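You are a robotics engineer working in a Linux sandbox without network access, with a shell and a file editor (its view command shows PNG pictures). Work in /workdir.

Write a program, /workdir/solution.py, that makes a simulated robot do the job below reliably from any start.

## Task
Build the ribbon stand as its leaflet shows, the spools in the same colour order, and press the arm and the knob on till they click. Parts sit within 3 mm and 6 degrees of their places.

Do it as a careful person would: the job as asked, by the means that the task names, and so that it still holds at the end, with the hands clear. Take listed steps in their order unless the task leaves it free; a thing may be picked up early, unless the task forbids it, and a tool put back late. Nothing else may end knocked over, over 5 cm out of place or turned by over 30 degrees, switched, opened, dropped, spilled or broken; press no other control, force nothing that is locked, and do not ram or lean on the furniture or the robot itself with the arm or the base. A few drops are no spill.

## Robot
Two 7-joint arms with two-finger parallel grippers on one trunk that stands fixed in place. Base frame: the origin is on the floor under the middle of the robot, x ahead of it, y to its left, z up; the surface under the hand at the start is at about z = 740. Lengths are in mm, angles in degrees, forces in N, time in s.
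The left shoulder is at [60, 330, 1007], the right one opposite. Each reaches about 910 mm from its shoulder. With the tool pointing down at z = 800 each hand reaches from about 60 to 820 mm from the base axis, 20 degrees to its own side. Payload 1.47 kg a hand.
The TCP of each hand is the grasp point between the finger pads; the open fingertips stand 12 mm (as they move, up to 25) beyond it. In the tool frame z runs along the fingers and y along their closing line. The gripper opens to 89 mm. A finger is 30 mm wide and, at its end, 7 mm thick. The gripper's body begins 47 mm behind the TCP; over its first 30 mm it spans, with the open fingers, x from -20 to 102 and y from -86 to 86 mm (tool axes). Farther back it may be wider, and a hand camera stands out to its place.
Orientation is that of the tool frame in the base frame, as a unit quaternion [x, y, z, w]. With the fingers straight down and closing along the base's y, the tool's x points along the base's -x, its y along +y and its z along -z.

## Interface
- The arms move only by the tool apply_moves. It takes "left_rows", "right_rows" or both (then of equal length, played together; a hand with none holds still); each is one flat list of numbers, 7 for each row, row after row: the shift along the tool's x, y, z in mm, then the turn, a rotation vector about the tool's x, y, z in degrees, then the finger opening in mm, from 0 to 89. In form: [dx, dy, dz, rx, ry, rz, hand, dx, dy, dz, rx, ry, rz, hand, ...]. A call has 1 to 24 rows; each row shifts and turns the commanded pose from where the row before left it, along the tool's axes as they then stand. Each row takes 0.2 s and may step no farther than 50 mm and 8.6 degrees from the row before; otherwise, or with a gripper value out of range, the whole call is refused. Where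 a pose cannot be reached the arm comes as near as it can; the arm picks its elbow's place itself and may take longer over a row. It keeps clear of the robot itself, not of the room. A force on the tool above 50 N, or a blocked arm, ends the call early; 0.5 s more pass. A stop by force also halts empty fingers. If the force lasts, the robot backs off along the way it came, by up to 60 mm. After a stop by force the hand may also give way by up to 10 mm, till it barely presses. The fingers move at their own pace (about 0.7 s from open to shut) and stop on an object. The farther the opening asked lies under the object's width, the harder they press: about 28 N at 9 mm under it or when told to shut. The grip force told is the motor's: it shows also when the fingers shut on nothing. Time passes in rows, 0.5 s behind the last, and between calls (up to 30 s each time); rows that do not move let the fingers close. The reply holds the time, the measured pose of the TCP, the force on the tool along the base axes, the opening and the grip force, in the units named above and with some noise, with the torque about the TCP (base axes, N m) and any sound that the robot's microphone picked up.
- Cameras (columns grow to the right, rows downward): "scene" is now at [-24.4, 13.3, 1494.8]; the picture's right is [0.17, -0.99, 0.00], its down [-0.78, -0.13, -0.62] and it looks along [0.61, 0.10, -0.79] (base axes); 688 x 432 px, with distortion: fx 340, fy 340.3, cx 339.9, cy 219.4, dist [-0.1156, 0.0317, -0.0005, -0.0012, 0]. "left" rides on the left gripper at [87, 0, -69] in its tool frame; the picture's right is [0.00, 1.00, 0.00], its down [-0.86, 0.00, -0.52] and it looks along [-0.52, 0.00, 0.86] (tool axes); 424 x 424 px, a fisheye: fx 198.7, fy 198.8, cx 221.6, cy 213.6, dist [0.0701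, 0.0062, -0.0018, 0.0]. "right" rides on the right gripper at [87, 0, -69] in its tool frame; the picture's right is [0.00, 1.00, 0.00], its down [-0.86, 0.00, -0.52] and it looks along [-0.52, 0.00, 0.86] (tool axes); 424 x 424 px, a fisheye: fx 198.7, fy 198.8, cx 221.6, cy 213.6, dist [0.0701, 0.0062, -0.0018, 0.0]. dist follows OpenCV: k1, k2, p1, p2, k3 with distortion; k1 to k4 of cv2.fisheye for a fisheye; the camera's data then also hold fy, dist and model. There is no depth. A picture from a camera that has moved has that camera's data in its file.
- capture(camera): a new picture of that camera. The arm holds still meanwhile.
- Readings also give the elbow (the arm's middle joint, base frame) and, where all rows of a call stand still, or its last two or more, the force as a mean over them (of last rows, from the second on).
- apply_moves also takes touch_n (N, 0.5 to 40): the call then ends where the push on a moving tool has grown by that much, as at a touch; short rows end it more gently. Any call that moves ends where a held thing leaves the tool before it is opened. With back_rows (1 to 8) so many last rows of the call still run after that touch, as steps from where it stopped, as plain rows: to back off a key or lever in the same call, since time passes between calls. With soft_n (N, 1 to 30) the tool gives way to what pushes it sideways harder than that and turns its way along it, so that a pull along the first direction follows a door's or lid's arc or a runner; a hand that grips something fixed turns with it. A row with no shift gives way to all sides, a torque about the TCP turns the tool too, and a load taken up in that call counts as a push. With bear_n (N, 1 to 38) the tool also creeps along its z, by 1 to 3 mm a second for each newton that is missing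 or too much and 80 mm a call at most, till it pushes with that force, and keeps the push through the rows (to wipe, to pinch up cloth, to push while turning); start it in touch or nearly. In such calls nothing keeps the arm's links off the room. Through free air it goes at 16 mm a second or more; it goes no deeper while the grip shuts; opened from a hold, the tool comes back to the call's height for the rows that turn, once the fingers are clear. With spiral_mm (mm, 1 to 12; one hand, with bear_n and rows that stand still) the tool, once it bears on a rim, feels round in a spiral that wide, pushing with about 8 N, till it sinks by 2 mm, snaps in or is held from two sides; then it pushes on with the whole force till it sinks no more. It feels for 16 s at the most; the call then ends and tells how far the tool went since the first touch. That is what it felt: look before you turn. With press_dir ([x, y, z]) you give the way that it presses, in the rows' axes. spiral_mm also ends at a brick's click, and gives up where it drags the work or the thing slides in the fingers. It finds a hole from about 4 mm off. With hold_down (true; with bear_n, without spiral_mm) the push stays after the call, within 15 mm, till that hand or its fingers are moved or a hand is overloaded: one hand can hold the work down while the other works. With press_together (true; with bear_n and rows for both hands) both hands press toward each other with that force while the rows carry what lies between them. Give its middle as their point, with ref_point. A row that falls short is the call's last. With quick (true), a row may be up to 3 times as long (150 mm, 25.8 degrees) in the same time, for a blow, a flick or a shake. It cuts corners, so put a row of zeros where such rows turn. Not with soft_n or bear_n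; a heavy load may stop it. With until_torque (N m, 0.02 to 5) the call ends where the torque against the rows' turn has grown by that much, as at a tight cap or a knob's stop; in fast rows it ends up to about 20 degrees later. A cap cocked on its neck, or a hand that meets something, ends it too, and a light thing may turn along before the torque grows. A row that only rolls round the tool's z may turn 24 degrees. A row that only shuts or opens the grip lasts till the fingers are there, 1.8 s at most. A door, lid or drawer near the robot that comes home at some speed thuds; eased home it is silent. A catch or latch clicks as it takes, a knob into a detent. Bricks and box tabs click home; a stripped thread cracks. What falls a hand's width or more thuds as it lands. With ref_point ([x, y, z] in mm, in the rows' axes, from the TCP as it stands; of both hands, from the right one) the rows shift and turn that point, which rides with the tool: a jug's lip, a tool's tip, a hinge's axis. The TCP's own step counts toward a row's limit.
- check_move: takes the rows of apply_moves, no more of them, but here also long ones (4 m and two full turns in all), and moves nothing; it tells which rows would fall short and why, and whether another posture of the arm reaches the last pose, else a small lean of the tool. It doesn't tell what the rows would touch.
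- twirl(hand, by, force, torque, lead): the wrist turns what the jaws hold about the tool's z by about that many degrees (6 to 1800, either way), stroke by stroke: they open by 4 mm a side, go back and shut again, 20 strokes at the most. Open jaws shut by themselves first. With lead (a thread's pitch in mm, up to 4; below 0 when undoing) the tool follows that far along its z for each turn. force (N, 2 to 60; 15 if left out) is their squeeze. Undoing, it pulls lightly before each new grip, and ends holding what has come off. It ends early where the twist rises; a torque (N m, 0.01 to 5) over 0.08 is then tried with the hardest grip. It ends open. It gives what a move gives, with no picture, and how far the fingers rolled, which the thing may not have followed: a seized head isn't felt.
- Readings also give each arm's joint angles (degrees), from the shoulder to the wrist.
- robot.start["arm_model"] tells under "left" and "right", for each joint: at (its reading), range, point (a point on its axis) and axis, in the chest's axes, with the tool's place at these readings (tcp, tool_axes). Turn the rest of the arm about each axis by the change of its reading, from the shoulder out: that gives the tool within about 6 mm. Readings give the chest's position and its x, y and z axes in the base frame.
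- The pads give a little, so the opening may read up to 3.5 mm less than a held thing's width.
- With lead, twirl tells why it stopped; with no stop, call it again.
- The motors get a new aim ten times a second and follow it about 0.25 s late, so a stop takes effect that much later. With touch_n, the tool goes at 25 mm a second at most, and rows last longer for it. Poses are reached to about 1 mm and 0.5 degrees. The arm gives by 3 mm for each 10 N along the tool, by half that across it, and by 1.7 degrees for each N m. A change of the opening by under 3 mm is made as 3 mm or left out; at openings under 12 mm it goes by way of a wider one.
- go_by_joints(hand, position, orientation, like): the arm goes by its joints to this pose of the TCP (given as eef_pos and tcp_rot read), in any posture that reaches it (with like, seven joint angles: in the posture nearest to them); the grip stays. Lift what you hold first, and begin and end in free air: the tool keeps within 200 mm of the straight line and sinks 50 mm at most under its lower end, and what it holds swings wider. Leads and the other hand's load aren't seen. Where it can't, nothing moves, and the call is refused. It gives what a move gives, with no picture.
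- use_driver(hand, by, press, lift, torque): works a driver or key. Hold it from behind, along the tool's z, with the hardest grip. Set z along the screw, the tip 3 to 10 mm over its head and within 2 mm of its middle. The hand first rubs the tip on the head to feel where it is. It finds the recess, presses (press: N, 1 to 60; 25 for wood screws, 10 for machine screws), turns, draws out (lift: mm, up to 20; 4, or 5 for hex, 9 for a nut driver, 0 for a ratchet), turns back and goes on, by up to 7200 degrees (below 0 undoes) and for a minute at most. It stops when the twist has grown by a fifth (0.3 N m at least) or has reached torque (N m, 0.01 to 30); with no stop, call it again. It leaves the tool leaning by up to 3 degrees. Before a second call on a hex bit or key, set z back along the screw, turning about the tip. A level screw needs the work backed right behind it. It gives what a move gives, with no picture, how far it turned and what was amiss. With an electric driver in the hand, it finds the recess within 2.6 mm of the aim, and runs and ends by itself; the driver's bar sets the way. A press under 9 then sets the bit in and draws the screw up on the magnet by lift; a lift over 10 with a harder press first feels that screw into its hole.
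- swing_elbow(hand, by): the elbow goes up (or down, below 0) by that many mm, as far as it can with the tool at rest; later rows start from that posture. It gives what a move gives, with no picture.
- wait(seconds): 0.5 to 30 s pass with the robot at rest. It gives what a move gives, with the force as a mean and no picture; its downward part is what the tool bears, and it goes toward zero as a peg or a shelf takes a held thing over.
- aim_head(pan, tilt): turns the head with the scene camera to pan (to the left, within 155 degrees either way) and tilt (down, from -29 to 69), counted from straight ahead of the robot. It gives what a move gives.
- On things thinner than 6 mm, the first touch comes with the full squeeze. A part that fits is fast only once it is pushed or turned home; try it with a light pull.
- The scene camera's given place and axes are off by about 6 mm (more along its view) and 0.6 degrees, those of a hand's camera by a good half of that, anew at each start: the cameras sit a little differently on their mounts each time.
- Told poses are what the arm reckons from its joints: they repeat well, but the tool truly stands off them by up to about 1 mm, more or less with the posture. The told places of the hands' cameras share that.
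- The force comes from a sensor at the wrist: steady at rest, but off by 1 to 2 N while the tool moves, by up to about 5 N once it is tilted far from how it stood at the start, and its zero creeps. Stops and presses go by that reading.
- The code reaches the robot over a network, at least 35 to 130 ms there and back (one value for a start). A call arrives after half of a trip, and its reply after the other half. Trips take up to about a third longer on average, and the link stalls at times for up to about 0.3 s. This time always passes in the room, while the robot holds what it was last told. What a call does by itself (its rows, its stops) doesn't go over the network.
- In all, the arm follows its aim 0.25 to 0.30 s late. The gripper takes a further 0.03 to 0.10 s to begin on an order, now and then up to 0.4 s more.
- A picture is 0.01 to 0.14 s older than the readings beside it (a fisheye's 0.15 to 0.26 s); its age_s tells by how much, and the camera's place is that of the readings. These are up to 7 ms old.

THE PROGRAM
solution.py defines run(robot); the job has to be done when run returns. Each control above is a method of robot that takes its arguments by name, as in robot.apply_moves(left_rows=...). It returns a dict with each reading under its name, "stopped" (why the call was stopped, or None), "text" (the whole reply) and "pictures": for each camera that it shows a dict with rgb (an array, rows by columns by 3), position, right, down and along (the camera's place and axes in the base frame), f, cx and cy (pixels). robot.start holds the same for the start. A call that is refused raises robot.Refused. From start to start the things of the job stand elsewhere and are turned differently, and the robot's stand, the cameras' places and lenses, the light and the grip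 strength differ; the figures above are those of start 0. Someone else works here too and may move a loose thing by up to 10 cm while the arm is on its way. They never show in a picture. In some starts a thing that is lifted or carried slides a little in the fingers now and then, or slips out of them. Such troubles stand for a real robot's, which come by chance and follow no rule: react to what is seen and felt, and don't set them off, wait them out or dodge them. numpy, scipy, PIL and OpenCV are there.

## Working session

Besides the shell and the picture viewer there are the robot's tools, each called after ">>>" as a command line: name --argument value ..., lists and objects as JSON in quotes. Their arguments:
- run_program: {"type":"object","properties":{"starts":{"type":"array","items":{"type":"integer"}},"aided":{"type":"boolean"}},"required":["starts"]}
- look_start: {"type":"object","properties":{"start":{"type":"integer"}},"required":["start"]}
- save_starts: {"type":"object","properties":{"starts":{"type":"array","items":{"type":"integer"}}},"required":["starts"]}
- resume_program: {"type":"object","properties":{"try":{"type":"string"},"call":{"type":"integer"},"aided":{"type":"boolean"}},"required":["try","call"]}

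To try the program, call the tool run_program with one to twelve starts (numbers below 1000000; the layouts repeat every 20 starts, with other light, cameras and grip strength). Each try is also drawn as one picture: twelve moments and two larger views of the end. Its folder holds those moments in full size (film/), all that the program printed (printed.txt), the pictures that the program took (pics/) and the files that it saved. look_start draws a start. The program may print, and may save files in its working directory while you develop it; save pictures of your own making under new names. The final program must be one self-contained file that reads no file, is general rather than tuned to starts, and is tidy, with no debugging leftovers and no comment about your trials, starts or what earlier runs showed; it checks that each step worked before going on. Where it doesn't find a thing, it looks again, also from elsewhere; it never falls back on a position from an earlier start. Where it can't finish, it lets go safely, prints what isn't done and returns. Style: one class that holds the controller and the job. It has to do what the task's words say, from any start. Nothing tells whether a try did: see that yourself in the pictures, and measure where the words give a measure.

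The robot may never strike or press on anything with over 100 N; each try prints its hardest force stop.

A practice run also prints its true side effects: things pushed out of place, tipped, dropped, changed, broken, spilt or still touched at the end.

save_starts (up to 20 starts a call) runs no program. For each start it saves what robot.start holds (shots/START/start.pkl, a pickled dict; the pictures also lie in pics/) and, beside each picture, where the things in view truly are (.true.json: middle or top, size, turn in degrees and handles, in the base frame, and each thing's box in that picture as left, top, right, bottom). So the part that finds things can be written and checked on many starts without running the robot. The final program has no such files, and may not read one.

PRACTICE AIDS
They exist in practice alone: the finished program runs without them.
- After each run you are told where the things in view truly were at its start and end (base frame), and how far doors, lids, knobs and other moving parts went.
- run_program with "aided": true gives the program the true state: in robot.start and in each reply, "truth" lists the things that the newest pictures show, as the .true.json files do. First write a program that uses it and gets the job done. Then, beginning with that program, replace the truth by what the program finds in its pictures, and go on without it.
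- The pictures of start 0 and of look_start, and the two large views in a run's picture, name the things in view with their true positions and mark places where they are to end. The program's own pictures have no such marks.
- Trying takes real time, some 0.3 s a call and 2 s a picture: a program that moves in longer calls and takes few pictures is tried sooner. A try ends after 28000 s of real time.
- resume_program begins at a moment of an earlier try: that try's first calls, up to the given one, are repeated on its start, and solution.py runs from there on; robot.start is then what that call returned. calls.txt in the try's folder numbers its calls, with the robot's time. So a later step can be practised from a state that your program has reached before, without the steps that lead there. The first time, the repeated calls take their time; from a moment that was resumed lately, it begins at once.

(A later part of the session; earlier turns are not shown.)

View /workdir/runs/002_start1/pics/000_scene.png

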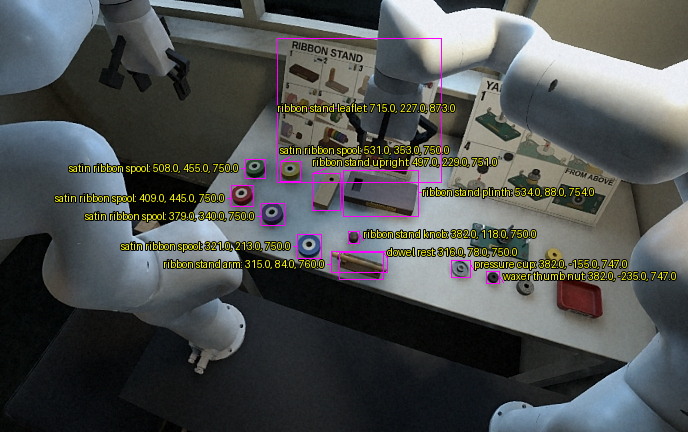

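```bash
cd /workdir; python3 -c "
import json,pickle
for s in range(20):
    th={}
    for c in ['scene','left','right']:
        for t in json.load(open(f'shots/{s}/pics/000_{c}.true.json'))['things']:
            th[(t['name'],tuple(t['centre']))]=t
    d=pickle.load(open(f'shots/{s}/start.pkl','rb'))
    print('START',s,d['left_eef_pos'],d['right_eef_pos'],d['head pan, tilt'],d['chest position'])
    for k,t in sorted(th.items()):
        print('   ',t['name'],t['centre'],t['size'],t['yaw'],t['tilt'],t['foot_top_z'],{a:b for a,b in t.items() if a not in ('name','centre','size','yaw','tilt','foot_top_z','box')} or '')
"
```

```text
START 0 [483.0, 392.1, 1070.0] [389.8, -38.2, 1067.3] [9.8, 52.0] [-0.1, -0.0, 1007.0]
    dowel rest [425.0, 13.0, 750.0] [100.0, 40.0, 21.0] -75.0 0 [740.0, 761.0] 
    pressure cup [482.0, -255.0, 747.0] [42.0, 42.0, 14.0] -90.0 0 [740.0, 754.0] 
    ribbon stand arm [423.0, 19.0, 760.0] [20.0, 20.0, 136.0] 15.0 90 [748.0, 771.0] 
    ribbon stand knob [719.0, 362.0, 750.0] [26.0, 25.0, 20.0] 77.0 0 [740.0, 760.0] 
    ribbon stand plinth [594.0, -102.0, 754.0] [190.0, 90.0, 28.0] -91.0 0 [740.0, 768.0] 
    ribbon stand upright [621.0, 134.0, 751.0] [110.0, 44.0, 22.0] -179.0 0 [740.0, 762.0] 
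    satin ribbon spool [484.0, 297.0, 750.0] [56.0, 56.0, 20.0] -110.0 0 [740.0, 760.0] 
    satin ribbon spool [495.0, 170.0, 750.0] [56.0, 56.0, 20.0] 141.0 0 [740.0, 760.0] 
    satin ribbon spool [537.0, 398.0, 750.0] [56.0, 56.0, 20.0] 175.0 0 [740.0, 760.0] 
    satin ribbon spool [594.0, 271.0, 750.0] [56.0, 56.0, 20.0] 149.0 0 [740.0, 760.0] 
    satin ribbon spool [634.0, 395.0, 750.0] [56.0, 56.0, 20.0] 135.0 0 [740.0, 760.0] 
    waxer thumb nut [482.0, -335.0, 747.0] [26.0, 25.0, 15.0] -90.0 0 [740.0, 755.0] 
START 1 [397.0, 530.8, 1088.1] [455.7, 83.0, 1009.4] [19.0, 57.2] [-0.1, -0.1, 1006.7]
    dowel rest [316.0, 78.0, 750.0] [100.0, 40.0, 21.0] -90.0 0 [740.0, 761.0] 
    pressure cup [382.0, -155.0, 747.0] [42.0, 42.0, 14.0] -90.0 0 [740.0, 754.0] 
    ribbon stand arm [315.0, 84.0, 760.0] [20.0, 20.0, 136.0] -1.0 90 [748.0, 771.0] 
    ribbon stand knob [382.0, 118.0, 750.0] [26.0, 25.0, 20.0] 57.0 0 [740.0, 760.0] 
    ribbon stand leaflet [715.0, 227.0, 873.0] [420.0, 193.0, 265.0] -92.0 0 [740.0, 1005.0] 
    ribbon stand plinth [534.0, 88.0, 754.0] [190.0, 90.0, 28.0] -87.0 0 [740.0, 768.0] 
    ribbon stand upright [497.0, 229.0, 751.0] [110.0, 44.0, 22.0] 178.0 0 [740.0, 762.0] 
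    satin ribbon spool [321.0, 213.0, 750.0] [56.0, 56.0, 20.0] 91.0 0 [740.0, 760.0] 
    satin ribbon spool [379.0, 340.0, 750.0] [56.0, 56.0, 20.0] 40.0 0 [740.0, 760.0] 
    satin ribbon spool [409.0, 445.0, 750.0] [56.0, 56.0, 20.0] 59.0 0 [740.0, 760.0] 
    satin ribbon spool [508.0, 455.0, 750.0] [56.0, 56.0, 20.0] 94.0 0 [740.0, 760.0] 
    satin ribbon spool [531.0, 353.0, 750.0] [56.0, 56.0, 20.0] 35.0 0 [740.0, 760.0] 
    waxer thumb nut [382.0, -235.0, 747.0] [26.0, 25.0, 15.0] -90.0 0 [740.0, 755.0] 
START 2 [349.9, 440.2, 1004.5] [462.1, 25.5, 1018.1] [19.6, 50.2] [-0.0, -0.1, 1006.9]
    dowel rest [443.0, -11.0, 750.0] [100.0, 40.0, 21.0] -93.0 0 [740.0, 761.0] 
    pressure cup [482.0, -155.0, 747.0] [42.0, 42.0, 14.0] -90.0 0 [740.0, 754.0] 
    ribbon stand arm [443.0, -5.0, 760.0] [20.0, 20.0, 136.0] -3.0 90 [748.0, 771.0] 
    ribbon stand knob [458.0, 303.0, 750.0] [26.0, 25.0, 20.0] 3.0 0 [740.0, 760.0] 
    ribbon stand leaflet [809.0, 166.0, 873.0] [420.0, 193.0, 265.0] -90.0 0 [740.0, 1005.0] 
    ribbon stand plinth [598.0, 104.0, 754.0] [190.0, 90.0, 28.0] 131.0 0 [740.0, 768.0] 
    ribbon stand upright [609.0, 254.0, 751.0] [110.0, 44.0, 22.0] -177.0 0 [740.0, 762.0] 
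    satin ribbon spool [418.0, 185.0, 750.0] [56.0, 56.0, 20.0] -173.0 0 [740.0, 760.0] 
    satin ribbon spool [513.0, 502.0, 750.0] [56.0, 56.0, 20.0] 160.0 0 [740.0, 760.0] 
    satin ribbon spool [515.0, 377.0, 750.0] [56.0, 56.0, 20.0] -152.0 0 [740.0, 760.0] 
    satin ribbon spool [639.0, 341.0, 750.0] [56.0, 56.0, 20.0] 34.0 0 [740.0, 760.0] 
    satin ribbon spool [759.0, 486.0, 750.0] [56.0, 56.0, 20.0] -61.0 0 [740.0, 760.0] 
    waxer thumb nut [482.0, -235.0, 747.0] [26.0, 25.0, 15.0] -90.0 0 [740.0, 755.0] 
    worn wax ring [482.0, -315.0, 748.0] [38.0, 36.0, 16.0] -90.0 0 [740.0, 756.0] 
START 3 [453.4, 453.2, 1008.9] [388.8, 50.7, 1096.0] [24.5, 52.1] [-0.2, -0.1, 1007.1]
    dowel rest [434.0, 20.0, 750.0] [100.0, 40.0, 21.0] -77.0 0 [740.0, 761.0] 
    pressure cup [432.0, -155.0, 747.0] [42.0, 42.0, 14.0] -90.0 0 [740.0, 754.0] 
    ribbon stand arm [432.0, 26.0, 760.0] [20.0, 20.0, 136.0] 13.0 90 [748.0, 771.0] 
    ribbon stand knob [444.0, 171.0, 750.0] [26.0, 25.0, 20.0] 27.0 0 [740.0, 760.0] 
    ribbon stand plinth [545.0, 110.0, 754.0] [190.0, 90.0, 28.0] 89.0 0 [740.0, 768.0] 
    ribbon stand upright [440.0, 311.0, 751.0] [110.0, 44.0, 22.0] 90.0 0 [740.0, 762.0] 
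    satin ribbon spool [359.0, 310.0, 750.0] [56.0, 56.0, 20.0] -177.0 0 [740.0, 760.0] 
    satin ribbon spool [421.0, 434.0, 750.0] [56.0, 56.0, 20.0] -175.0 0 [740.0, 760.0] 
    satin ribbon spool [580.0, 399.0, 750.0] [56.0, 56.0, 20.0] -176.0 0 [740.0, 760.0] 
    satin ribbon spool [606.0, 271.0, 750.0] [56.0, 56.0, 20.0] 23.0 0 [740.0, 760.0] 
    satin ribbon spool [702.0, 477.0, 750.0] [56.0, 56.0, 20.0] 8.0 0 [740.0, 760.0] 
START 4 [395.9, 240.0, 1095.0] [386.2, -66.2, 1082.0] [17.1, 54.3] [-0.1, 0.2, 1007.0]
    dowel rest [437.0, -93.0, 750.0] [100.0, 40.0, 21.0] -99.0 0 [740.0, 761.0] 
    pressure cup [482.0, -255.0, 747.0] [42.0, 42.0, 14.0] -90.0 0 [740.0, 754.0] 
    ribbon stand arm [437.0, -86.0, 760.0] [20.0, 20.0, 136.0] -9.0 90 [748.0, 771.0] 
    ribbon stand knob [559.0, 225.0, 750.0] [26.0, 25.0, 20.0] -54.0 0 [740.0, 760.0] 
    ribbon stand plinth [605.0, -89.0, 754.0] [190.0, 90.0, 28.0] 172.0 0 [740.0, 768.0] 
    ribbon stand upright [640.0, 61.0, 751.0] [110.0, 44.0, 22.0] -42.0 0 [740.0, 762.0] 
    satin ribbon spool [428.0, 323.0, 750.0] [56.0, 56.0, 20.0] -42.0 0 [740.0, 760.0] 
    satin ribbon spool [477.0, 179.0, 750.0] [56.0, 56.0, 20.0] 117.0 0 [740.0, 760.0] 
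    satin ribbon spool [510.0, 55.0, 750.0] [56.0, 56.0, 20.0] 22.0 0 [740.0, 760.0] 
    satin ribbon spool [540.0, 331.0, 750.0] [56.0, 56.0, 20.0] -87.0 0 [740.0, 760.0] 
    satin ribbon spool [640.0, 319.0, 750.0] [56.0, 56.0, 20.0] -143.0 0 [740.0, 760.0] 
    waxer thumb nut [482.0, -335.0, 747.0] [26.0, 25.0, 15.0] -90.0 0 [740.0, 755.0] 
START 5 [465.0, 440.7, 1034.8] [496.5, -13.0, 1048.0] [16.1, 52.2] [-0.2, -0.0, 1006.9]
    dowel rest [396.0, 80.0, 750.0] [100.0, 40.0, 21.0] -95.0 0 [740.0, 761.0] 
    pressure cup [432.0, -155.0, 747.0] [42.0, 42.0, 14.0] -90.0 0 [740.0, 754.0] 
    ribbon stand arm [396.0, 86.0, 760.0] [20.0, 20.0, 136.0] -5.0 90 [748.0, 771.0] 
    ribbon stand knob [375.0, 250.0, 750.0] [26.0, 25.0, 20.0] -62.0 0 [740.0, 760.0] 
    ribbon stand leaflet [768.0, 190.0, 873.0] [420.0, 193.0, 265.0] -89.0 0 [740.0, 1005.0] 
    ribbon stand plinth [535.0, -4.0, 754.0] [190.0, 90.0, 28.0] -79.0 0 [740.0, 768.0] 
    ribbon stand upright [482.0, 223.0, 751.0] [110.0, 44.0, 22.0] 69.0 0 [740.0, 762.0] 
    satin ribbon spool [399.0, 387.0, 750.0] [56.0, 56.0, 20.0] -59.0 0 [740.0, 760.0] 
    satin ribbon spool [420.0, 492.0, 750.0] [56.0, 56.0, 20.0] 136.0 0 [740.0, 760.0] 
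    satin ribbon spool [539.0, 332.0, 750.0] [56.0, 56.0, 20.0] -7.0 0 [740.0, 760.0] 
    satin ribbon spool [607.0, 217.0, 750.0] [56.0, 56.0, 20.0] -166.0 0 [740.0, 760.0] 
    satin ribbon spool [638.0, 479.0, 750.0] [56.0, 56.0, 20.0] 11.0 0 [740.0, 760.0] 
    waxer thumb nut [432.0, -235.0, 747.0] [26.0, 25.0, 15.0] -90.0 0 [740.0, 755.0] 
    worn wax ring [432.0, -315.0, 748.0] [38.0, 36.0, 16.0] -90.0 0 [740.0, 756.0] 
    yarn waxer leaflet [771.0, -295.0, 873.0] [420.0, 193.0, 265.0] -90.0 0 [740.0, 1005.0] 
START 6 [263.3, 675.0, 994.1] [457.2, -71.6, 1048.0] [9.0, 53.2] [0.1, 0.0, 1006.9]
    dowel rest [460.0, 51.0, 750.0] [100.0, 40.0, 21.0] -109.0 0 [740.0, 761.0] 
    pressure cup [482.0, -205.0, 747.0] [42.0, 42.0, 14.0] -90.0 0 [740.0, 754.0] 
    ribbon stand arm [461.0, 57.0, 760.0] [20.0, 20.0, 136.0] -19.0 90 [748.0, 771.0] 
    ribbon stand knob [692.0, 57.0, 750.0] [26.0, 25.0, 20.0] -152.0 0 [740.0, 760.0] 
    ribbon stand plinth [586.0, -22.0, 754.0] [190.0, 90.0, 28.0] 81.0 0 [740.0, 768.0] 
    ribbon stand upright [578.0, 140.0, 751.0] [110.0, 44.0, 22.0] -16.0 0 [740.0, 762.0] 
    satin ribbon spool [393.0, 264.0, 750.0] [56.0, 56.0, 20.0] 75.0 0 [740.0, 760.0] 
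    satin ribbon spool [557.0, 423.0, 750.0] [56.0, 56.0, 20.0] 139.0 0 [740.0, 760.0] 
    satin ribbon spool [666.0, 239.0, 750.0] [56.0, 56.0, 20.0] -98.0 0 [740.0, 760.0] 
    satin ribbon spool [672.0, 335.0, 750.0] [56.0, 56.0, 20.0] -68.0 0 [740.0, 760.0] 
    satin ribbon spool [686.0, 436.0, 750.0] [56.0, 56.0, 20.0] 22.0 0 [740.0, 760.0] 
    waxer thumb nut [482.0, -285.0, 747.0] [26.0, 25.0, 15.0] -90.0 0 [740.0, 755.0] 
    worn wax ring [482.0, -365.0, 748.0] [38.0, 36.0, 16.0] -90.0 0 [740.0, 756.0] 
START 7 [356.9, 532.5, 1095.4] [462.1, 31.1, 1003.7] [28.7, 55.7] [-0.1, 0.0, 1006.7]
    dowel rest [369.0, 122.0, 750.0] [100.0, 40.0, 21.0] -108.0 0 [740.0, 761.0] 
    new wax ring [492.0, -335.0, 748.0] [38.0, 36.0, 16.0] -90.0 0 [740.0, 756.0] 
    pressure cup [382.0, -105.0, 747.0] [42.0, 42.0, 14.0] -90.0 0 [740.0, 754.0] 
    ribbon stand arm [369.0, 128.0, 760.0] [20.0, 20.0, 136.0] -18.0 90 [748.0, 771.0] 
    ribbon stand knob [522.0, 170.0, 750.0] [26.0, 25.0, 20.0] 68.0 0 [740.0, 760.0] 
    ribbon stand leaflet [725.0, 266.0, 873.0] [420.0, 193.0, 265.0] -88.0 0 [740.0, 1005.0] 
    ribbon stand plinth [518.0, 35.0, 754.0] [190.0, 90.0, 28.0] -97.0 0 [740.0, 768.0] 
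    ribbon stand upright [530.0, 279.0, 751.0] [110.0, 44.0, 22.0] -155.0 0 [740.0, 762.0] 
    satin ribbon spool [295.0, 328.0, 750.0] [56.0, 56.0, 20.0] 45.0 0 [740.0, 760.0] 
    satin ribbon spool [343.0, 540.0, 750.0] [56.0, 56.0, 20.0] -10.0 0 [740.0, 760.0] 
    satin ribbon spool [391.0, 447.0, 750.0] [56.0, 56.0, 20.0] -165.0 0 [740.0, 760.0] 
    satin ribbon spool [426.0, 280.0, 750.0] [56.0, 56.0, 20.0] 91.0 0 [740.0, 760.0] 
    satin ribbon spool [557.0, 387.0, 750.0] [56.0, 56.0, 20.0] 118.0 0 [740.0, 760.0] 
    waxer thumb nut [382.0, -185.0, 747.0] [26.0, 25.0, 15.0] -90.0 0 [740.0, 755.0] 
    worn wax ring [382.0, -265.0, 748.0] [38.0, 36.0, 16.0] -90.0 0 [740.0, 756.0] 
    yarn waxer leaflet [721.0, -245.0, 873.0] [420.0, 193.0, 265.0] -90.0 0 [740.0, 1005.0] 
START 8 [354.8, 297.6, 1096.3] [462.4, 8.3, 1067.8] [14.4, 52.8] [-0.1, 0.1, 1006.8]
    dowel rest [445.0, 32.0, 750.0] [100.0, 40.0, 21.0] -118.0 0 [740.0, 761.0] 
    pressure cup [482.0, -205.0, 747.0] [42.0, 42.0, 14.0] -90.0 0 [740.0, 754.0] 
    ribbon stand arm [447.0, 38.0, 760.0] [20.0, 20.0, 136.0] -28.0 90 [748.0, 771.0] 
    ribbon stand knob [578.0, 314.0, 750.0] [26.0, 25.0, 20.0] -48.0 0 [740.0, 760.0] 
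    ribbon stand plinth [609.0, -50.0, 754.0] [190.0, 90.0, 28.0] 128.0 0 [740.0, 768.0] 
    ribbon stand upright [599.0, 108.0, 751.0] [110.0, 44.0, 22.0] 164.0 0 [740.0, 762.0] 
    satin ribbon spool [399.0, 311.0, 750.0] [56.0, 56.0, 20.0] 53.0 0 [740.0, 760.0] 
    satin ribbon spool [465.0, 193.0, 750.0] [56.0, 56.0, 20.0] -67.0 0 [740.0, 760.0] 
    satin ribbon spool [499.0, 378.0, 750.0] [56.0, 56.0, 20.0] -61.0 0 [740.0, 760.0] 
    satin ribbon spool [636.0, 393.0, 750.0] [56.0, 56.0, 20.0] 164.0 0 [740.0, 760.0] 
    satin ribbon spool [663.0, 309.0, 750.0] [56.0, 56.0, 20.0] -84.0 0 [740.0, 760.0] 
    waxer thumb nut [482.0, -285.0, 747.0] [26.0, 25.0, 15.0] -90.0 0 [740.0, 755.0] 
START 9 [442.1, 386.4, 1095.6] [462.6, -11.0, 1024.5] [15.8, 51.6] [0.0, 0.1, 1007.0]
    dowel rest [445.0, 62.0, 750.0] [100.0, 40.0, 21.0] -106.0 0 [740.0, 761.0] 
    pressure cup [482.0, -155.0, 747.0] [42.0, 42.0, 14.0] -90.0 0 [740.0, 754.0] 
    ribbon stand arm [445.0, 68.0, 760.0] [20.0, 20.0, 136.0] -16.0 90 [748.0, 771.0] 
    ribbon stand knob [515.0, 149.0, 750.0] [26.0, 25.0, 20.0] -87.0 0 [740.0, 760.0] 
    ribbon stand leaflet [821.0, 185.0, 873.0] [420.0, 193.0, 265.0] -90.0 0 [740.0, 1005.0] 
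    ribbon stand plinth [622.0, 4.0, 754.0] [190.0, 90.0, 28.0] -106.0 0 [740.0, 768.0] 
    ribbon stand upright [644.0, 261.0, 751.0] [110.0, 44.0, 22.0] 159.0 0 [740.0, 762.0] 
    satin ribbon spool [460.0, 342.0, 750.0] [56.0, 56.0, 20.0] -56.0 0 [740.0, 760.0] 
    satin ribbon spool [531.0, 221.0, 750.0] [56.0, 56.0, 20.0] 93.0 0 [740.0, 760.0] 
    satin ribbon spool [565.0, 360.0, 750.0] [56.0, 56.0, 20.0] 49.0 0 [740.0, 760.0] 
    satin ribbon spool [605.0, 474.0, 750.0] [56.0, 56.0, 20.0] 114.0 0 [740.0, 760.0] 
    satin ribbon spool [667.0, 365.0, 750.0] [56.0, 56.0, 20.0] 119.0 0 [740.0, 760.0] 
    waxer thumb nut [482.0, -235.0, 747.0] [26.0, 25.0, 15.0] -90.0 0 [740.0, 755.0] 
    worn wax ring [482.0, -315.0, 748.0] [38.0, 36.0, 16.0] -90.0 0 [740.0, 756.0] 
START 10 [398.6, 496.4, 1095.7] [461.7, 30.5, 1004.6] [23.5, 49.5] [0.0, 0.2, 1007.0]
    dowel rest [506.0, 178.0, 750.0] [100.0, 40.0, 21.0] -119.0 0 [740.0, 761.0] 
    pressure cup [532.0, -105.0, 747.0] [42.0, 42.0, 14.0] -90.0 0 [740.0, 754.0] 
    ribbon stand arm [508.0, 183.0, 760.0] [20.0, 20.0, 136.0] -29.0 90 [748.0, 771.0] 
    ribbon stand knob [465.0, 321.0, 750.0] [26.0, 25.0, 20.0] -16.0 0 [740.0, 760.0] 
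    ribbon stand plinth [620.0, 76.0, 754.0] [190.0, 90.0, 28.0] -88.0 0 [740.0, 768.0] 
    ribbon stand upright [651.0, 249.0, 751.0] [110.0, 44.0, 22.0] -76.0 0 [740.0, 762.0] 
    satin ribbon spool [493.0, 430.0, 750.0] [56.0, 56.0, 20.0] 136.0 0 [740.0, 760.0] 
    satin ribbon spool [503.0, 525.0, 750.0] [56.0, 56.0, 20.0] 102.0 0 [740.0, 760.0] 
    satin ribbon spool [544.0, 319.0, 750.0] [56.0, 56.0, 20.0] -178.0 0 [740.0, 760.0] 
    satin ribbon spool [588.0, 514.0, 750.0] [56.0, 56.0, 20.0] -73.0 0 [740.0, 760.0] 
    satin ribbon spool [721.0, 514.0, 750.0] [56.0, 56.0, 20.0] -164.0 0 [740.0, 760.0] 
    waxer thumb nut [532.0, -185.0, 747.0] [26.0, 25.0, 15.0] -90.0 0 [740.0, 755.0] 
    worn wax ring [532.0, -265.0, 748.0] [38.0, 36.0, 16.0] -90.0 0 [740.0, 756.0] 
START 11 [443.0, 347.8, 1065.8] [537.7, -14.5, 1036.4] [11.6, 48.7] [0.1, 0.1, 1007.0]
    dowel rest [530.0, 20.0, 750.0] [100.0, 40.0, 21.0] -83.0 0 [740.0, 761.0] 
    pressure cup [532.0, -155.0, 747.0] [42.0, 42.0, 14.0] -90.0 0 [740.0, 754.0] 
    ribbon stand arm [528.0, 26.0, 760.0] [20.0, 20.0, 136.0] 7.0 90 [748.0, 771.0] 
    ribbon stand knob [493.0, 170.0, 750.0] [26.0, 25.0, 20.0] -14.0 0 [740.0, 760.0] 
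    ribbon stand leaflet [871.0, 185.0, 873.0] [420.0, 193.0, 265.0] -90.0 0 [740.0, 1005.0] 
    ribbon stand plinth [665.0, 38.0, 754.0] [190.0, 90.0, 28.0] 61.0 0 [740.0, 768.0] 
    ribbon stand upright [682.0, 244.0, 751.0] [110.0, 44.0, 22.0] 126.0 0 [740.0, 762.0] 
    satin ribbon spool [476.0, 330.0, 750.0] [56.0, 56.0, 20.0] 118.0 0 [740.0, 760.0] 
    satin ribbon spool [483.0, 455.0, 750.0] [56.0, 56.0, 20.0] -82.0 0 [740.0, 760.0] 
    satin ribbon spool [570.0, 274.0, 750.0] [56.0, 56.0, 20.0] -72.0 0 [740.0, 760.0] 
    satin ribbon spool [596.0, 454.0, 750.0] [56.0, 56.0, 20.0] -48.0 0 [740.0, 760.0] 
    satin ribbon spool [792.0, 454.0, 750.0] [56.0, 56.0, 20.0] 174.0 0 [740.0, 760.0] 
    waxer thumb nut [532.0, -235.0, 747.0] [26.0, 25.0, 15.0] -90.0 0 [740.0, 755.0] 
    worn wax ring [532.0, -315.0, 748.0] [38.0, 36.0, 16.0] -90.0 0 [740.0, 756.0] 
START 12 [431.3, 292.8, 1043.4] [462.4, -18.8, 1087.5] [24.2, 51.8] [0.0, 0.0, 1007.0]
    dowel rest [545.0, 97.0, 750.0] [100.0, 40.0, 21.0] -92.0 0 [740.0, 761.0] 
    pressure cup [532.0, -155.0, 747.0] [42.0, 42.0, 14.0] -90.0 0 [740.0, 754.0] 
    ribbon stand arm [544.0, 103.0, 760.0] [20.0, 20.0, 136.0] -2.0 90 [748.0, 771.0] 
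    ribbon stand knob [617.0, 45.0, 750.0] [26.0, 25.0, 20.0] -179.0 0 [740.0, 760.0] 
    ribbon stand plinth [713.0, 70.0, 754.0] [190.0, 90.0, 28.0] -90.0 0 [740.0, 768.0] 
    ribbon stand upright [667.0, 235.0, 751.0] [110.0, 44.0, 22.0] 154.0 0 [740.0, 762.0] 
    satin ribbon spool [499.0, 305.0, 750.0] [56.0, 56.0, 20.0] 60.0 0 [740.0, 760.0] 
    satin ribbon spool [513.0, 432.0, 750.0] [56.0, 56.0, 20.0] -32.0 0 [740.0, 760.0] 
    satin ribbon spool [615.0, 338.0, 750.0] [56.0, 56.0, 20.0] 0.0 0 [740.0, 760.0] 
    satin ribbon spool [617.0, 131.0, 750.0] [56.0, 56.0, 20.0] -2.0 0 [740.0, 760.0] 
    satin ribbon spool [761.0, 450.0, 750.0] [56.0, 56.0, 20.0] -160.0 0 [740.0, 760.0] 
    waxer thumb nut [532.0, -235.0, 747.0] [26.0, 25.0, 15.0] -90.0 0 [740.0, 755.0] 
START 13 [404.0, 313.7, 1042.1] [460.3, -46.9, 1022.7] [7.2, 53.6] [-0.0, 0.0, 1006.8]
    dowel rest [465.0, 46.0, 750.0] [100.0, 40.0, 21.0] -74.0 0 [740.0, 761.0] 
    pressure cup [482.0, -255.0, 747.0] [42.0, 42.0, 14.0] -90.0 0 [740.0, 754.0] 
    ribbon stand arm [462.0, 51.0, 760.0] [20.0, 20.0, 136.0] 16.0 90 [748.0, 771.0] 
    ribbon stand knob [597.0, 279.0, 750.0] [26.0, 25.0, 20.0] 102.0 0 [740.0, 760.0] 
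    ribbon stand plinth [610.0, -62.0, 754.0] [190.0, 90.0, 28.0] -79.0 0 [740.0, 768.0] 
    ribbon stand upright [513.0, 201.0, 751.0] [110.0, 44.0, 22.0] 113.0 0 [740.0, 762.0] 
    satin ribbon spool [408.0, 349.0, 750.0] [56.0, 56.0, 20.0] 16.0 0 [740.0, 760.0] 
    satin ribbon spool [419.0, 216.0, 750.0] [56.0, 56.0, 20.0] 22.0 0 [740.0, 760.0] 
    satin ribbon spool [523.0, 390.0, 750.0] [56.0, 56.0, 20.0] -21.0 0 [740.0, 760.0] 
    satin ribbon spool [639.0, 139.0, 750.0] [56.0, 56.0, 20.0] 13.0 0 [740.0, 760.0] 
    satin ribbon spool [673.0, 331.0, 750.0] [56.0, 56.0, 20.0] 68.0 0 [740.0, 760.0] 
    waxer thumb nut [482.0, -335.0, 747.0] [26.0, 25.0, 15.0] -90.0 0 [740.0, 755.0] 
START 14 [447.2, 458.9, 990.3] [388.2, -53.7, 1081.3] [28.6, 54.8] [-0.1, 0.0, 1007.0]
    dowel rest [491.0, -39.0, 750.0] [100.0, 40.0, 21.0] -108.0 0 [740.0, 761.0] 
    pressure cup [532.0, -205.0, 747.0] [42.0, 42.0, 14.0] -90.0 0 [740.0, 754.0] 
    ribbon stand arm [492.0, -33.0, 760.0] [20.0, 20.0, 136.0] -18.0 90 [748.0, 771.0] 
    ribbon stand knob [649.0, 345.0, 750.0] [26.0, 25.0, 20.0] -154.0 0 [740.0, 760.0] 
    ribbon stand plinth [633.0, -55.0, 754.0] [190.0, 90.0, 28.0] -65.0 0 [740.0, 768.0] 
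    ribbon stand upright [624.0, 133.0, 751.0] [110.0, 44.0, 22.0] -160.0 0 [740.0, 762.0] 
    satin ribbon spool [518.0, 348.0, 750.0] [56.0, 56.0, 20.0] -48.0 0 [740.0, 760.0] 
    satin ribbon spool [557.0, 456.0, 750.0] [56.0, 56.0, 20.0] 119.0 0 [740.0, 760.0] 
    satin ribbon spool [572.0, 223.0, 750.0] [56.0, 56.0, 20.0] 81.0 0 [740.0, 760.0] 
    satin ribbon spool [667.0, 418.0, 750.0] [56.0, 56.0, 20.0] -154.0 0 [740.0, 760.0] 
    satin ribbon spool [682.0, 234.0, 750.0] [56.0, 56.0, 20.0] -147.0 0 [740.0, 760.0] 
    waxer thumb nut [532.0, -285.0, 747.0] [26.0, 25.0, 15.0] -90.0 0 [740.0, 755.0] 
START 15 [312.0, 482.0, 1015.5] [462.2, 29.8, 999.9] [13.8, 60.1] [0.1, -0.1, 1007.2]
    dowel rest [289.0, 14.0, 750.0] [100.0, 40.0, 21.0] -58.0 0 [740.0, 761.0] 
    pressure cup [332.0, -155.0, 747.0] [42.0, 42.0, 14.0] -90.0 0 [740.0, 754.0] 
    ribbon stand arm [285.0, 18.0, 760.0] [20.0, 20.0, 136.0] 32.0 90 [748.0, 771.0] 
    ribbon stand knob [490.0, 505.0, 750.0] [26.0, 25.0, 20.0] -132.0 0 [740.0, 760.0] 
    ribbon stand leaflet [672.0, 156.0, 873.0] [420.0, 193.0, 265.0] -90.0 0 [740.0, 1005.0] 
    ribbon stand plinth [461.0, -4.0, 754.0] [190.0, 90.0, 28.0] 56.0 0 [740.0, 768.0] 
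    ribbon stand upright [412.0, 222.0, 751.0] [110.0, 44.0, 22.0] -66.0 0 [740.0, 762.0] 
    satin ribbon spool [294.0, 252.0, 750.0] [56.0, 56.0, 20.0] 95.0 0 [740.0, 760.0] 
    satin ribbon spool [363.0, 463.0, 750.0] [56.0, 56.0, 20.0] 78.0 0 [740.0, 760.0] 
    satin ribbon spool [403.0, 348.0, 750.0] [56.0, 56.0, 20.0] -124.0 0 [740.0, 760.0] 
    satin ribbon spool [517.0, 420.0, 750.0] [56.0, 56.0, 20.0] -18.0 0 [740.0, 760.0] 
    satin ribbon spool [527.0, 330.0, 750.0] [56.0, 56.0, 20.0] 3.0 0 [740.0, 760.0] 
    waxer thumb nut [332.0, -235.0, 747.0] [26.0, 25.0, 15.0] -90.0 0 [740.0, 755.0] 
    worn wax ring [332.0, -315.0, 748.0] [38.0, 36.0, 16.0] -90.0 0 [740.0, 756.0] 
    yarn waxer leaflet [671.0, -295.0, 873.0] [420.0, 193.0, 265.0] -90.0 0 [740.0, 1005.0] 
START 16 [519.2, 341.9, 1018.2] [390.8, -24.4, 1086.7] [7.8, 50.8] [-0.1, -0.0, 1007.0]
    dowel rest [495.0, -8.0, 750.0] [100.0, 40.0, 21.0] -89.0 0 [740.0, 761.0] 
    pressure cup [532.0, -205.0, 747.0] [42.0, 42.0, 14.0] -90.0 0 [740.0, 754.0] 
    ribbon stand arm [494.0, -2.0, 760.0] [20.0, 20.0, 136.0] 1.0 90 [748.0, 771.0] 
    ribbon stand knob [571.0, 345.0, 750.0] [26.0, 25.0, 20.0] -129.0 0 [740.0, 760.0] 
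    ribbon stand leaflet [879.0, 150.0, 873.0] [420.0, 193.0, 265.0] -89.0 0 [740.0, 1005.0] 
    ribbon stand plinth [661.0, -57.0, 754.0] [190.0, 90.0, 28.0] 55.0 0 [740.0, 768.0] 
    ribbon stand upright [527.0, 192.0, 751.0] [110.0, 44.0, 22.0] 90.0 0 [740.0, 762.0] 
    satin ribbon spool [487.0, 415.0, 750.0] [56.0, 56.0, 20.0] 65.0 0 [740.0, 760.0] 
    satin ribbon spool [606.0, 227.0, 750.0] [56.0, 56.0, 20.0] -81.0 0 [740.0, 760.0] 
    satin ribbon spool [607.0, 410.0, 750.0] [56.0, 56.0, 20.0] -85.0 0 [740.0, 760.0] 
    satin ribbon spool [706.0, 114.0, 750.0] [56.0, 56.0, 20.0] -144.0 0 [740.0, 760.0] 
    satin ribbon spool [716.0, 234.0, 750.0] [56.0, 56.0, 20.0] 26.0 0 [740.0, 760.0] 
    waxer thumb nut [532.0, -285.0, 747.0] [26.0, 25.0, 15.0] -90.0 0 [740.0, 755.0] 
START 17 [435.3, 470.5, 1027.7] [456.0, -78.5, 1014.7] [14.9, 53.2] [-0.1, -0.2, 1007.0]
    dowel rest [438.0, -16.0, 750.0] [100.0, 40.0, 21.0] -121.0 0 [740.0, 761.0] 
    pressure cup [482.0, -255.0, 747.0] [42.0, 42.0, 14.0] -90.0 0 [740.0, 754.0] 
    ribbon stand arm [440.0, -11.0, 760.0] [20.0, 20.0, 136.0] -31.0 90 [748.0, 771.0] 
    ribbon stand knob [574.0, 388.0, 750.0] [26.0, 25.0, 20.0] -55.0 0 [740.0, 760.0] 
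    ribbon stand leaflet [820.0, 66.0, 873.0] [420.0, 193.0, 265.0] -93.0 0 [740.0, 1005.0] 
    ribbon stand plinth [627.0, -6.0, 754.0] [190.0, 90.0, 28.0] -78.0 0 [740.0, 768.0] 
    ribbon stand upright [582.0, 155.0, 751.0] [110.0, 44.0, 22.0] -177.0 0 [740.0, 762.0] 
    satin ribbon spool [428.0, 318.0, 750.0] [56.0, 56.0, 20.0] 27.0 0 [740.0, 760.0] 
    satin ribbon spool [446.0, 137.0, 750.0] [56.0, 56.0, 20.0] -43.0 0 [740.0, 760.0] 
    satin ribbon spool [573.0, 250.0, 750.0] [56.0, 56.0, 20.0] 20.0 0 [740.0, 760.0] 
    satin ribbon spool [658.0, 247.0, 750.0] [56.0, 56.0, 20.0] -95.0 0 [740.0, 760.0] 
    satin ribbon spool [751.0, 347.0, 750.0] [56.0, 56.0, 20.0] 125.0 0 [740.0, 760.0] 
    waxer thumb nut [482.0, -335.0, 747.0] [26.0, 25.0, 15.0] -90.0 0 [740.0, 755.0] 
    worn wax ring [482.0, -415.0, 748.0] [38.0, 36.0, 16.0] -90.0 0 [740.0, 756.0] 
START 18 [365.3, 283.7, 1095.8] [462.8, -5.6, 1040.0] [11.2, 50.2] [-0.1, -0.0, 1007.1]
    dowel rest [486.0, 67.0, 750.0] [100.0, 40.0, 21.0] -115.0 0 [740.0, 761.0] 
    pressure cup [532.0, -155.0, 747.0] [42.0, 42.0, 14.0] -90.0 0 [740.0, 754.0] 
    ribbon stand arm [488.0, 73.0, 760.0] [20.0, 20.0, 136.0] -25.0 90 [748.0, 771.0] 
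    ribbon stand knob [454.0, 205.0, 750.0] [26.0, 25.0, 20.0] -7.0 0 [740.0, 760.0] 
    ribbon stand plinth [652.0, 20.0, 754.0] [190.0, 90.0, 28.0] -144.0 0 [740.0, 768.0] 
    ribbon stand upright [685.0, 221.0, 751.0] [110.0, 44.0, 22.0] -68.0 0 [740.0, 762.0] 
    satin ribbon spool [493.0, 324.0, 750.0] [56.0, 56.0, 20.0] -54.0 0 [740.0, 760.0] 
    satin ribbon spool [508.0, 414.0, 750.0] [56.0, 56.0, 20.0] -160.0 0 [740.0, 760.0] 
    satin ribbon spool [567.0, 222.0, 750.0] [56.0, 56.0, 20.0] -97.0 0 [740.0, 760.0] 
    satin ribbon spool [632.0, 487.0, 750.0] [56.0, 56.0, 20.0] -63.0 0 [740.0, 760.0] 
    satin ribbon spool [760.0, 440.0, 750.0] [56.0, 56.0, 20.0] 168.0 0 [740.0, 760.0] 
    waxer thumb nut [532.0, -235.0, 747.0] [26.0, 25.0, 15.0] -90.0 0 [740.0, 755.0] 
    worn wax ring [532.0, -315.0, 748.0] [38.0, 36.0, 16.0] -90.0 0 [740.0, 756.0] 
START 19 [431.8, 473.4, 1025.3] [463.1, 3.5, 1083.8] [20.0, 51.7] [-0.2, 0.1, 1006.9]
    dowel rest [435.0, 69.0, 750.0] [100.0, 40.0, 21.0] -101.0 0 [740.0, 761.0] 
    pressure cup [482.0, -155.0, 747.0] [42.0, 42.0, 14.0] -90.0 0 [740.0, 754.0] 
    ribbon stand arm [436.0, 75.0, 760.0] [20.0, 20.0, 136.0] -11.0 90 [748.0, 771.0] 
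    ribbon stand knob [577.0, 492.0, 750.0] [26.0, 25.0, 20.0] -52.0 0 [740.0, 760.0] 
    ribbon stand plinth [602.0, 5.0, 754.0] [190.0, 90.0, 28.0] 180.0 0 [740.0, 768.0] 
    ribbon stand upright [654.0, 346.0, 751.0] [110.0, 44.0, 22.0] 84.0 0 [740.0, 762.0] 
    satin ribbon spool [461.0, 239.0, 750.0] [56.0, 56.0, 20.0] -163.0 0 [740.0, 760.0] 
    satin ribbon spool [488.0, 409.0, 750.0] [56.0, 56.0, 20.0] -117.0 0 [740.0, 760.0] 
    satin ribbon spool [562.0, 293.0, 750.0] [56.0, 56.0, 20.0] -95.0 0 [740.0, 760.0] 
    satin ribbon spool [623.0, 159.0, 750.0] [56.0, 56.0, 20.0] 133.0 0 [740.0, 760.0] 
    satin ribbon spool [657.0, 490.0, 750.0] [56.0, 56.0, 20.0] -77.0 0 [740.0, 760.0] 
    waxer thumb nut [482.0, -235.0, 747.0] [26.0, 25.0, 15.0] -90.0 0 [740.0, 755.0] 
```

```bash
cd /workdir; mkdir -p v; python3 -c "
from PIL import Image
for k in range(0,20,6):
    im=Image.new('RGB',(688*2,432*3))
    for i in range(6):
        if k+i<20: im.paste(Image.open(f'shots/{k+i}/pics/000_scene.png'),(688*(i%2),432*(i//2)))
    im.save(f'v/m{k}.png')
"
```

```text
(no output)
```

View /workdir/v/m0.png

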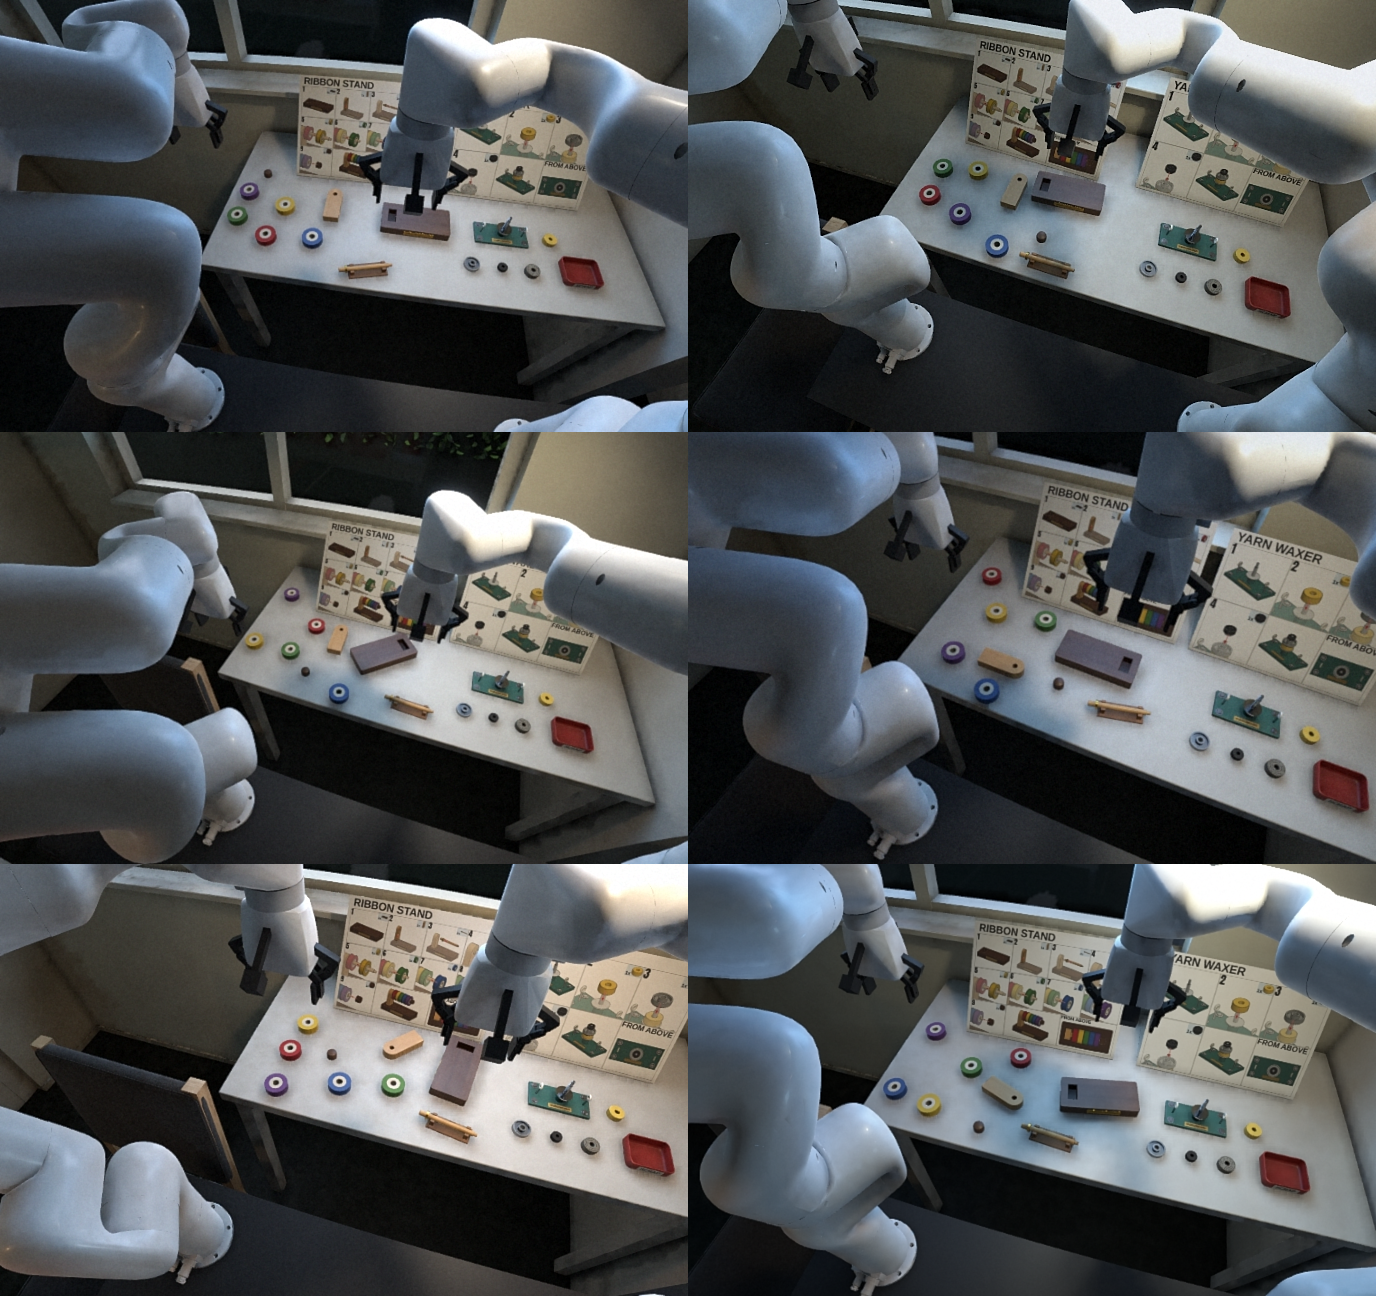

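```bash
cd /workdir; mkdir -p dev; cat > dev/lib0.py <<'EOF'
import numpy as np, cv2, pickle
from scipy.spatial.transform import Rotation as Rot
def unit(v):
    v=np.asarray(v,float); return v/np.linalg.norm(v)
def frame(z,x):
    z=unit(z); x=np.asarray(x,float); x=unit(x-z*(x@z)); return np.column_stack([x,np.cross(z,x),z])
def rz(a): return Rot.from_euler('z',a,degrees=True).as_matrix()
def rot(ax,a): return Rot.from_rotvec(unit(ax)*np.radians(a)).as_matrix()
DOWN=frame([0,0,-1],[-1,0,0])
CAMP=np.array([87,0,-69.]); CAMR=np.column_stack([[0,1,0],[-0.8568,0,-0.5157],[-0.5157,0,0.8568]])
class B:
    def __init__(s,robot):
        s.r=robot; s.last=robot.start; s.n=0
    def pose(s,h):
        return np.array(s.last[h+'_eef_pos'],float),Rot.from_quat(s.last[h+'_tcp_rot']).as_matrix()
    def rows(s,p0,R0,p,R,w,step=40,turn=7.5):
        rv=Rot.from_matrix(R0.T@R).as_rotvec()
        n=int(max(1,np.ceil(np.linalg.norm(p-p0)/step),np.ceil(np.degrees(np.linalg.norm(rv))/turn)))
        out=[]
        for i in range(n):
            Ri=R0@Rot.from_rotvec(rv*i/n).as_matrix()
            out.append([*(Ri.T@(p-p0)/n),*np.degrees(rv/n),w])
        return out
    def move(s,h,p,R,w=89,step=40,**kw):
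        p0,R0=s.pose(h); p=np.asarray(p,float)
        rows=s.rows(p0,R0,p,R,w,step)
        for i in range(0,len(rows),24):
            s.last=s.r.apply_moves(**{h+'_rows':[float(v) for r in rows[i:i+24] for v in r]},**kw)
            if s.last['stopped']: break
        q,Q=s.pose(h)
        print(h,'to',p.round(1),'err',(q-p).round(1),round(np.degrees(Rot.from_matrix(R.T@Q).magnitude()),2),s.last['stopped'],'F',s.last[h+'_ft_force'],'t',s.last['time_s'],list(s.last['pictures']))
    def cam_at(s,h,pos,along,down,**kw):
        a=unit(along); d=np.asarray(down,float); d=unit(d-a*(d@a)); C=np.column_stack([np.cross(d,a),d,a])
        R=C@CAMR.T
        R=Rot.from_matrix(R).as_matrix()
        s.move(h,np.asarray(pos)-R@CAMP,R,**kw)
    def shot(s,c,name):
        r=s.r.capture(camera=c)
        pickle.dump(r,open(f'{name}.pkl','wb'))
        return r
EOF
cat dev/lib0.py > solution.py; cat >> solution.py <<'EOF'
def run(robot):
    b=B(robot)
    b.move('right',[350,-400,1050],DOWN)
    print(b.last['text'])
    b.move('left',[300,650,1050],DOWN)
    r=robot.aim_head(pan=15,tilt=45); print(r['text'],list(r['pictures']))
    r=b.shot('scene','s0'); print(r['text'], r.keys())
    b.move('left',[400,330,1050],DOWN)
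    b.cam_at('left',[430,227,1000],[1,0,-0.5],[0,0,1])
    b.shot('left','l0')
    for i,(y,z,x) in enumerate([(340,1010,550),(227,1010,550),(120,1010,550),(120,930,520),(227,930,520),(340,930,520),(340,880,490),(227,880,490),(120,880,490)]):
        b.cam_at('left',[x,y,z],[1,0,-0.6],[0,0,1])
        b.shot('left',f'l{i+1}')
EOF
```

```text
(no output)
```

>>> run_program --starts '[1]' --aided true

```text
start 1: the program ran to its end; ended at 26 s after 25 calls; force stops 0; side effects: none; picture: runs/003_start1/film.png
truly, at the start (base frame, mm): ribbon stand plinth middle [534.0, 88.0, 754.0], turned -87.0 degrees; ribbon stand upright middle [497.0, 229.0, 751.0], turned 178.0 degrees; satin ribbon spool middle [409.0, 445.0, 750.0], turned 59.0 degrees; satin ribbon spool middle [531.0, 353.0, 750.0], turned 35.0 degrees; satin ribbon spool middle [508.0, 455.0, 750.0], turned 94.0 degrees; satin ribbon spool middle [321.0, 213.0, 750.0], turned 91.0 degrees; satin ribbon spool middle [379.0, 340.0, 750.0], turned 40.0 degrees; ribbon stand arm middle [315.0, 84.0, 760.0], turned -1.0 degrees; ribbon stand knob middle [382.0, 118.0, 750.0], turned 57.0 degrees; dowel rest middle [316.0, 78.0, 750.0], turned -90.0 degrees; ribbon stand leaflet middle [715.0, 227.0, 873.0], turned -92.0 degrees; pressure cup middle [382.0, -155.0, 747.0], turned -90.0 degrees; waxer thumb nut middle [382.0, -235.0, 747.0], turned -90.0 degrees
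truly, at the end (base frame, mm): ribbon stand plinth middle [534.0, 88.0, 754.0], turned -87.0 degrees; ribbon stand upright middle [497.0, 229.0, 751.0], turned 178.0 degrees; satin ribbon spool middle [409.0, 445.0, 750.0], turned 59.0 degrees; satin ribbon spool middle [531.0, 353.0, 750.0], turned 35.0 degrees; satin ribbon spool middle [508.0, 455.0, 750.0], turned 94.0 degrees; satin ribbon spool middle [321.0, 213.0, 750.0], turned 91.0 degrees; satin ribbon spool middle [379.0, 340.0, 750.0], turned 40.0 degrees; ribbon stand arm middle [315.0, 84.0, 760.0], turned -1.0 degrees; ribbon stand knob middle [382.0, 118.0, 750.0], turned 57.0 degrees; ribbon stand leaflet middle [715.0, 227.0, 873.0], turned -92.0 degrees; dowel rest middle [316.0, 78.0, 750.0], turned -90.0 degrees; scrap tray middle [392.0, -445.0, 753.0], turned -90.0 degrees; worn wax ring middle [382.0, -315.0, 748.0], turned -90.0 degrees; new wax ring middle [492.0, -385.0, 748.0], turned -90.0 degrees; waxer thumb nut middle [382.0, -235.0, 747.0], turned -90.0 degrees; pressure cup middle [382.0, -155.0, 747.0], turned -90.0 degrees
rce: [0.0, 0.2, -0.1]
left_moment: [-0.03, 0.0, 0.0]
left_width: 88.7
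left_grip_force: 0.0
left_joint angles: [-45.4, -17.0, 12.2, 114.1, 3.5, 82.6, 145.9]
left_elbow: [42.0, 295.9, 1302.1]
right_eef_pos: [349.5, -401.4, 1049.4]
right_tcp_rot: [0.0, 1.0, 0.002, 0.0]
right_ft_force: [0.2, 0.0, 0.2]
right_moment: [0.02, 0.03, 0.01]
right_width: 88.7
right_grip_force: 0.0
right_joint angles: [33.9, -45.1, -32.8, 133.8, -22.5, 86.6, -169.3]
right_elbow: [-70.8, -452.1, 1244.9]
right joints allow a turn about the tool's z of: [360.0, -70.0]
chest position: [-0.1, -0.1, 1006.7]
chest axes: [[1.0, 0.0, 0.0], [0.0, 1.0, 0.0], [0.0, 0.0, 1.0]]
head pan, tilt: [19.0, 57.2]
left to [ 300.  650. 1050.] err [ 1.8 -0.2  0. ] 0.11 None F [0.3, -0.4, 0.0] t 5.5 []
time_s: 6.7
left_eef_pos: [301.7, 649.9, 1050.0]
left_tcp_rot: [0.0, 1.0, 0.001, 0.0]
left_ft_force: [0.1, -0.4, 0.1]
left_moment: [0.06, 0.0, 0.0]
left_width: 88.7
left_grip_force: 0.0
left_joint angles: [-52.1, -15.3, -0.7, 119.1, -0.2, 76.1, 127.3]
left_elbow: [43.1, 308.9, 1302.9]
right_eef_pos: [350.3, -400.7, 1049.7]
right_tcp_rot: [0.0, 1.0, 0.0, 0.0]
right_ft_force: [-0.1, -0.1, 0.1]
right_moment: [0.03, -0.01, 0.01]
right_width: 88.7
right_grip_force: 0.0
right_joint angles: [33.9, -44.9, -32.6, 133.7, -22.4, 86.5, -169.1]
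right_elbow: [-70.1, -451.2, 1245.9]
chest position: [-0.1, -0.1, 1006.7]
chest axes: [[1.0, 0.0, 0.0], [0.0, 1.0, 0.0], [0.0, 0.0, 1.0]]
head pan, tilt: [15.1, 44.9] []
taken dict_keys(['stopped', 'text', 'taken', 'truth', 'pictures'])
left to [ 400.  330. 1050.] err [-1.1  1.   1.5] 0.26 None F [-0.1, 0.1, 0.2] t 10.0 []
left to [540.4 227.  988.3] err [-1.   0.2 -0.5] 0.26 None F [0.1, -0.2, 0.6] t 11.8 []
left to [659.2 340.  989.9] err [ 0.8  0.1 -0. ] 0.34 None F [0.2, -0.2, 0.7] t 13.5 []
left to [659.2 227.  989.9] err [-0.   0.6 -0.7] 0.18 None F [0.2, 0.2, 0.4] t 15.6 []
left to [659.2 120.  989.9] err [ 0.7 -0.4 -0.1] 0.16 None F [-0.1, -0.1, 0.2] t 17.1 []
left to [629.2 120.  909.9] err [-0.8 -0.3  0.6] 0.16 None F [0.4, 0.3, 0.4] t 19.2 []
left to [629.2 227.  909.9] err [ 0.3 -0.3 -0.8] 0.28 None F [-0.1, -0.3, -0.4] t 20.5 []
left to [629.2 340.  909.9] err [ 0.7 -0.4  0.5] 0.53 None F [0.1, -0.5, 0.1] t 21.8 []
left to [599.2 340.  859.9] err [-0.9  0.  -0.1] 0.27 None F [0.2, 0.1, -0.2] t 22.9 []
left to [599.2 227.  859.9] err [0.4 0.  0.9] 0.27 None F [0.5, -0.2, 0.1] t 24.2 []
left to [599.2 120.  859.9] err [-0.3 -0.4  0.6] 0.28 None F [0.5, -0.1, 0.4] t 25.6 []
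```

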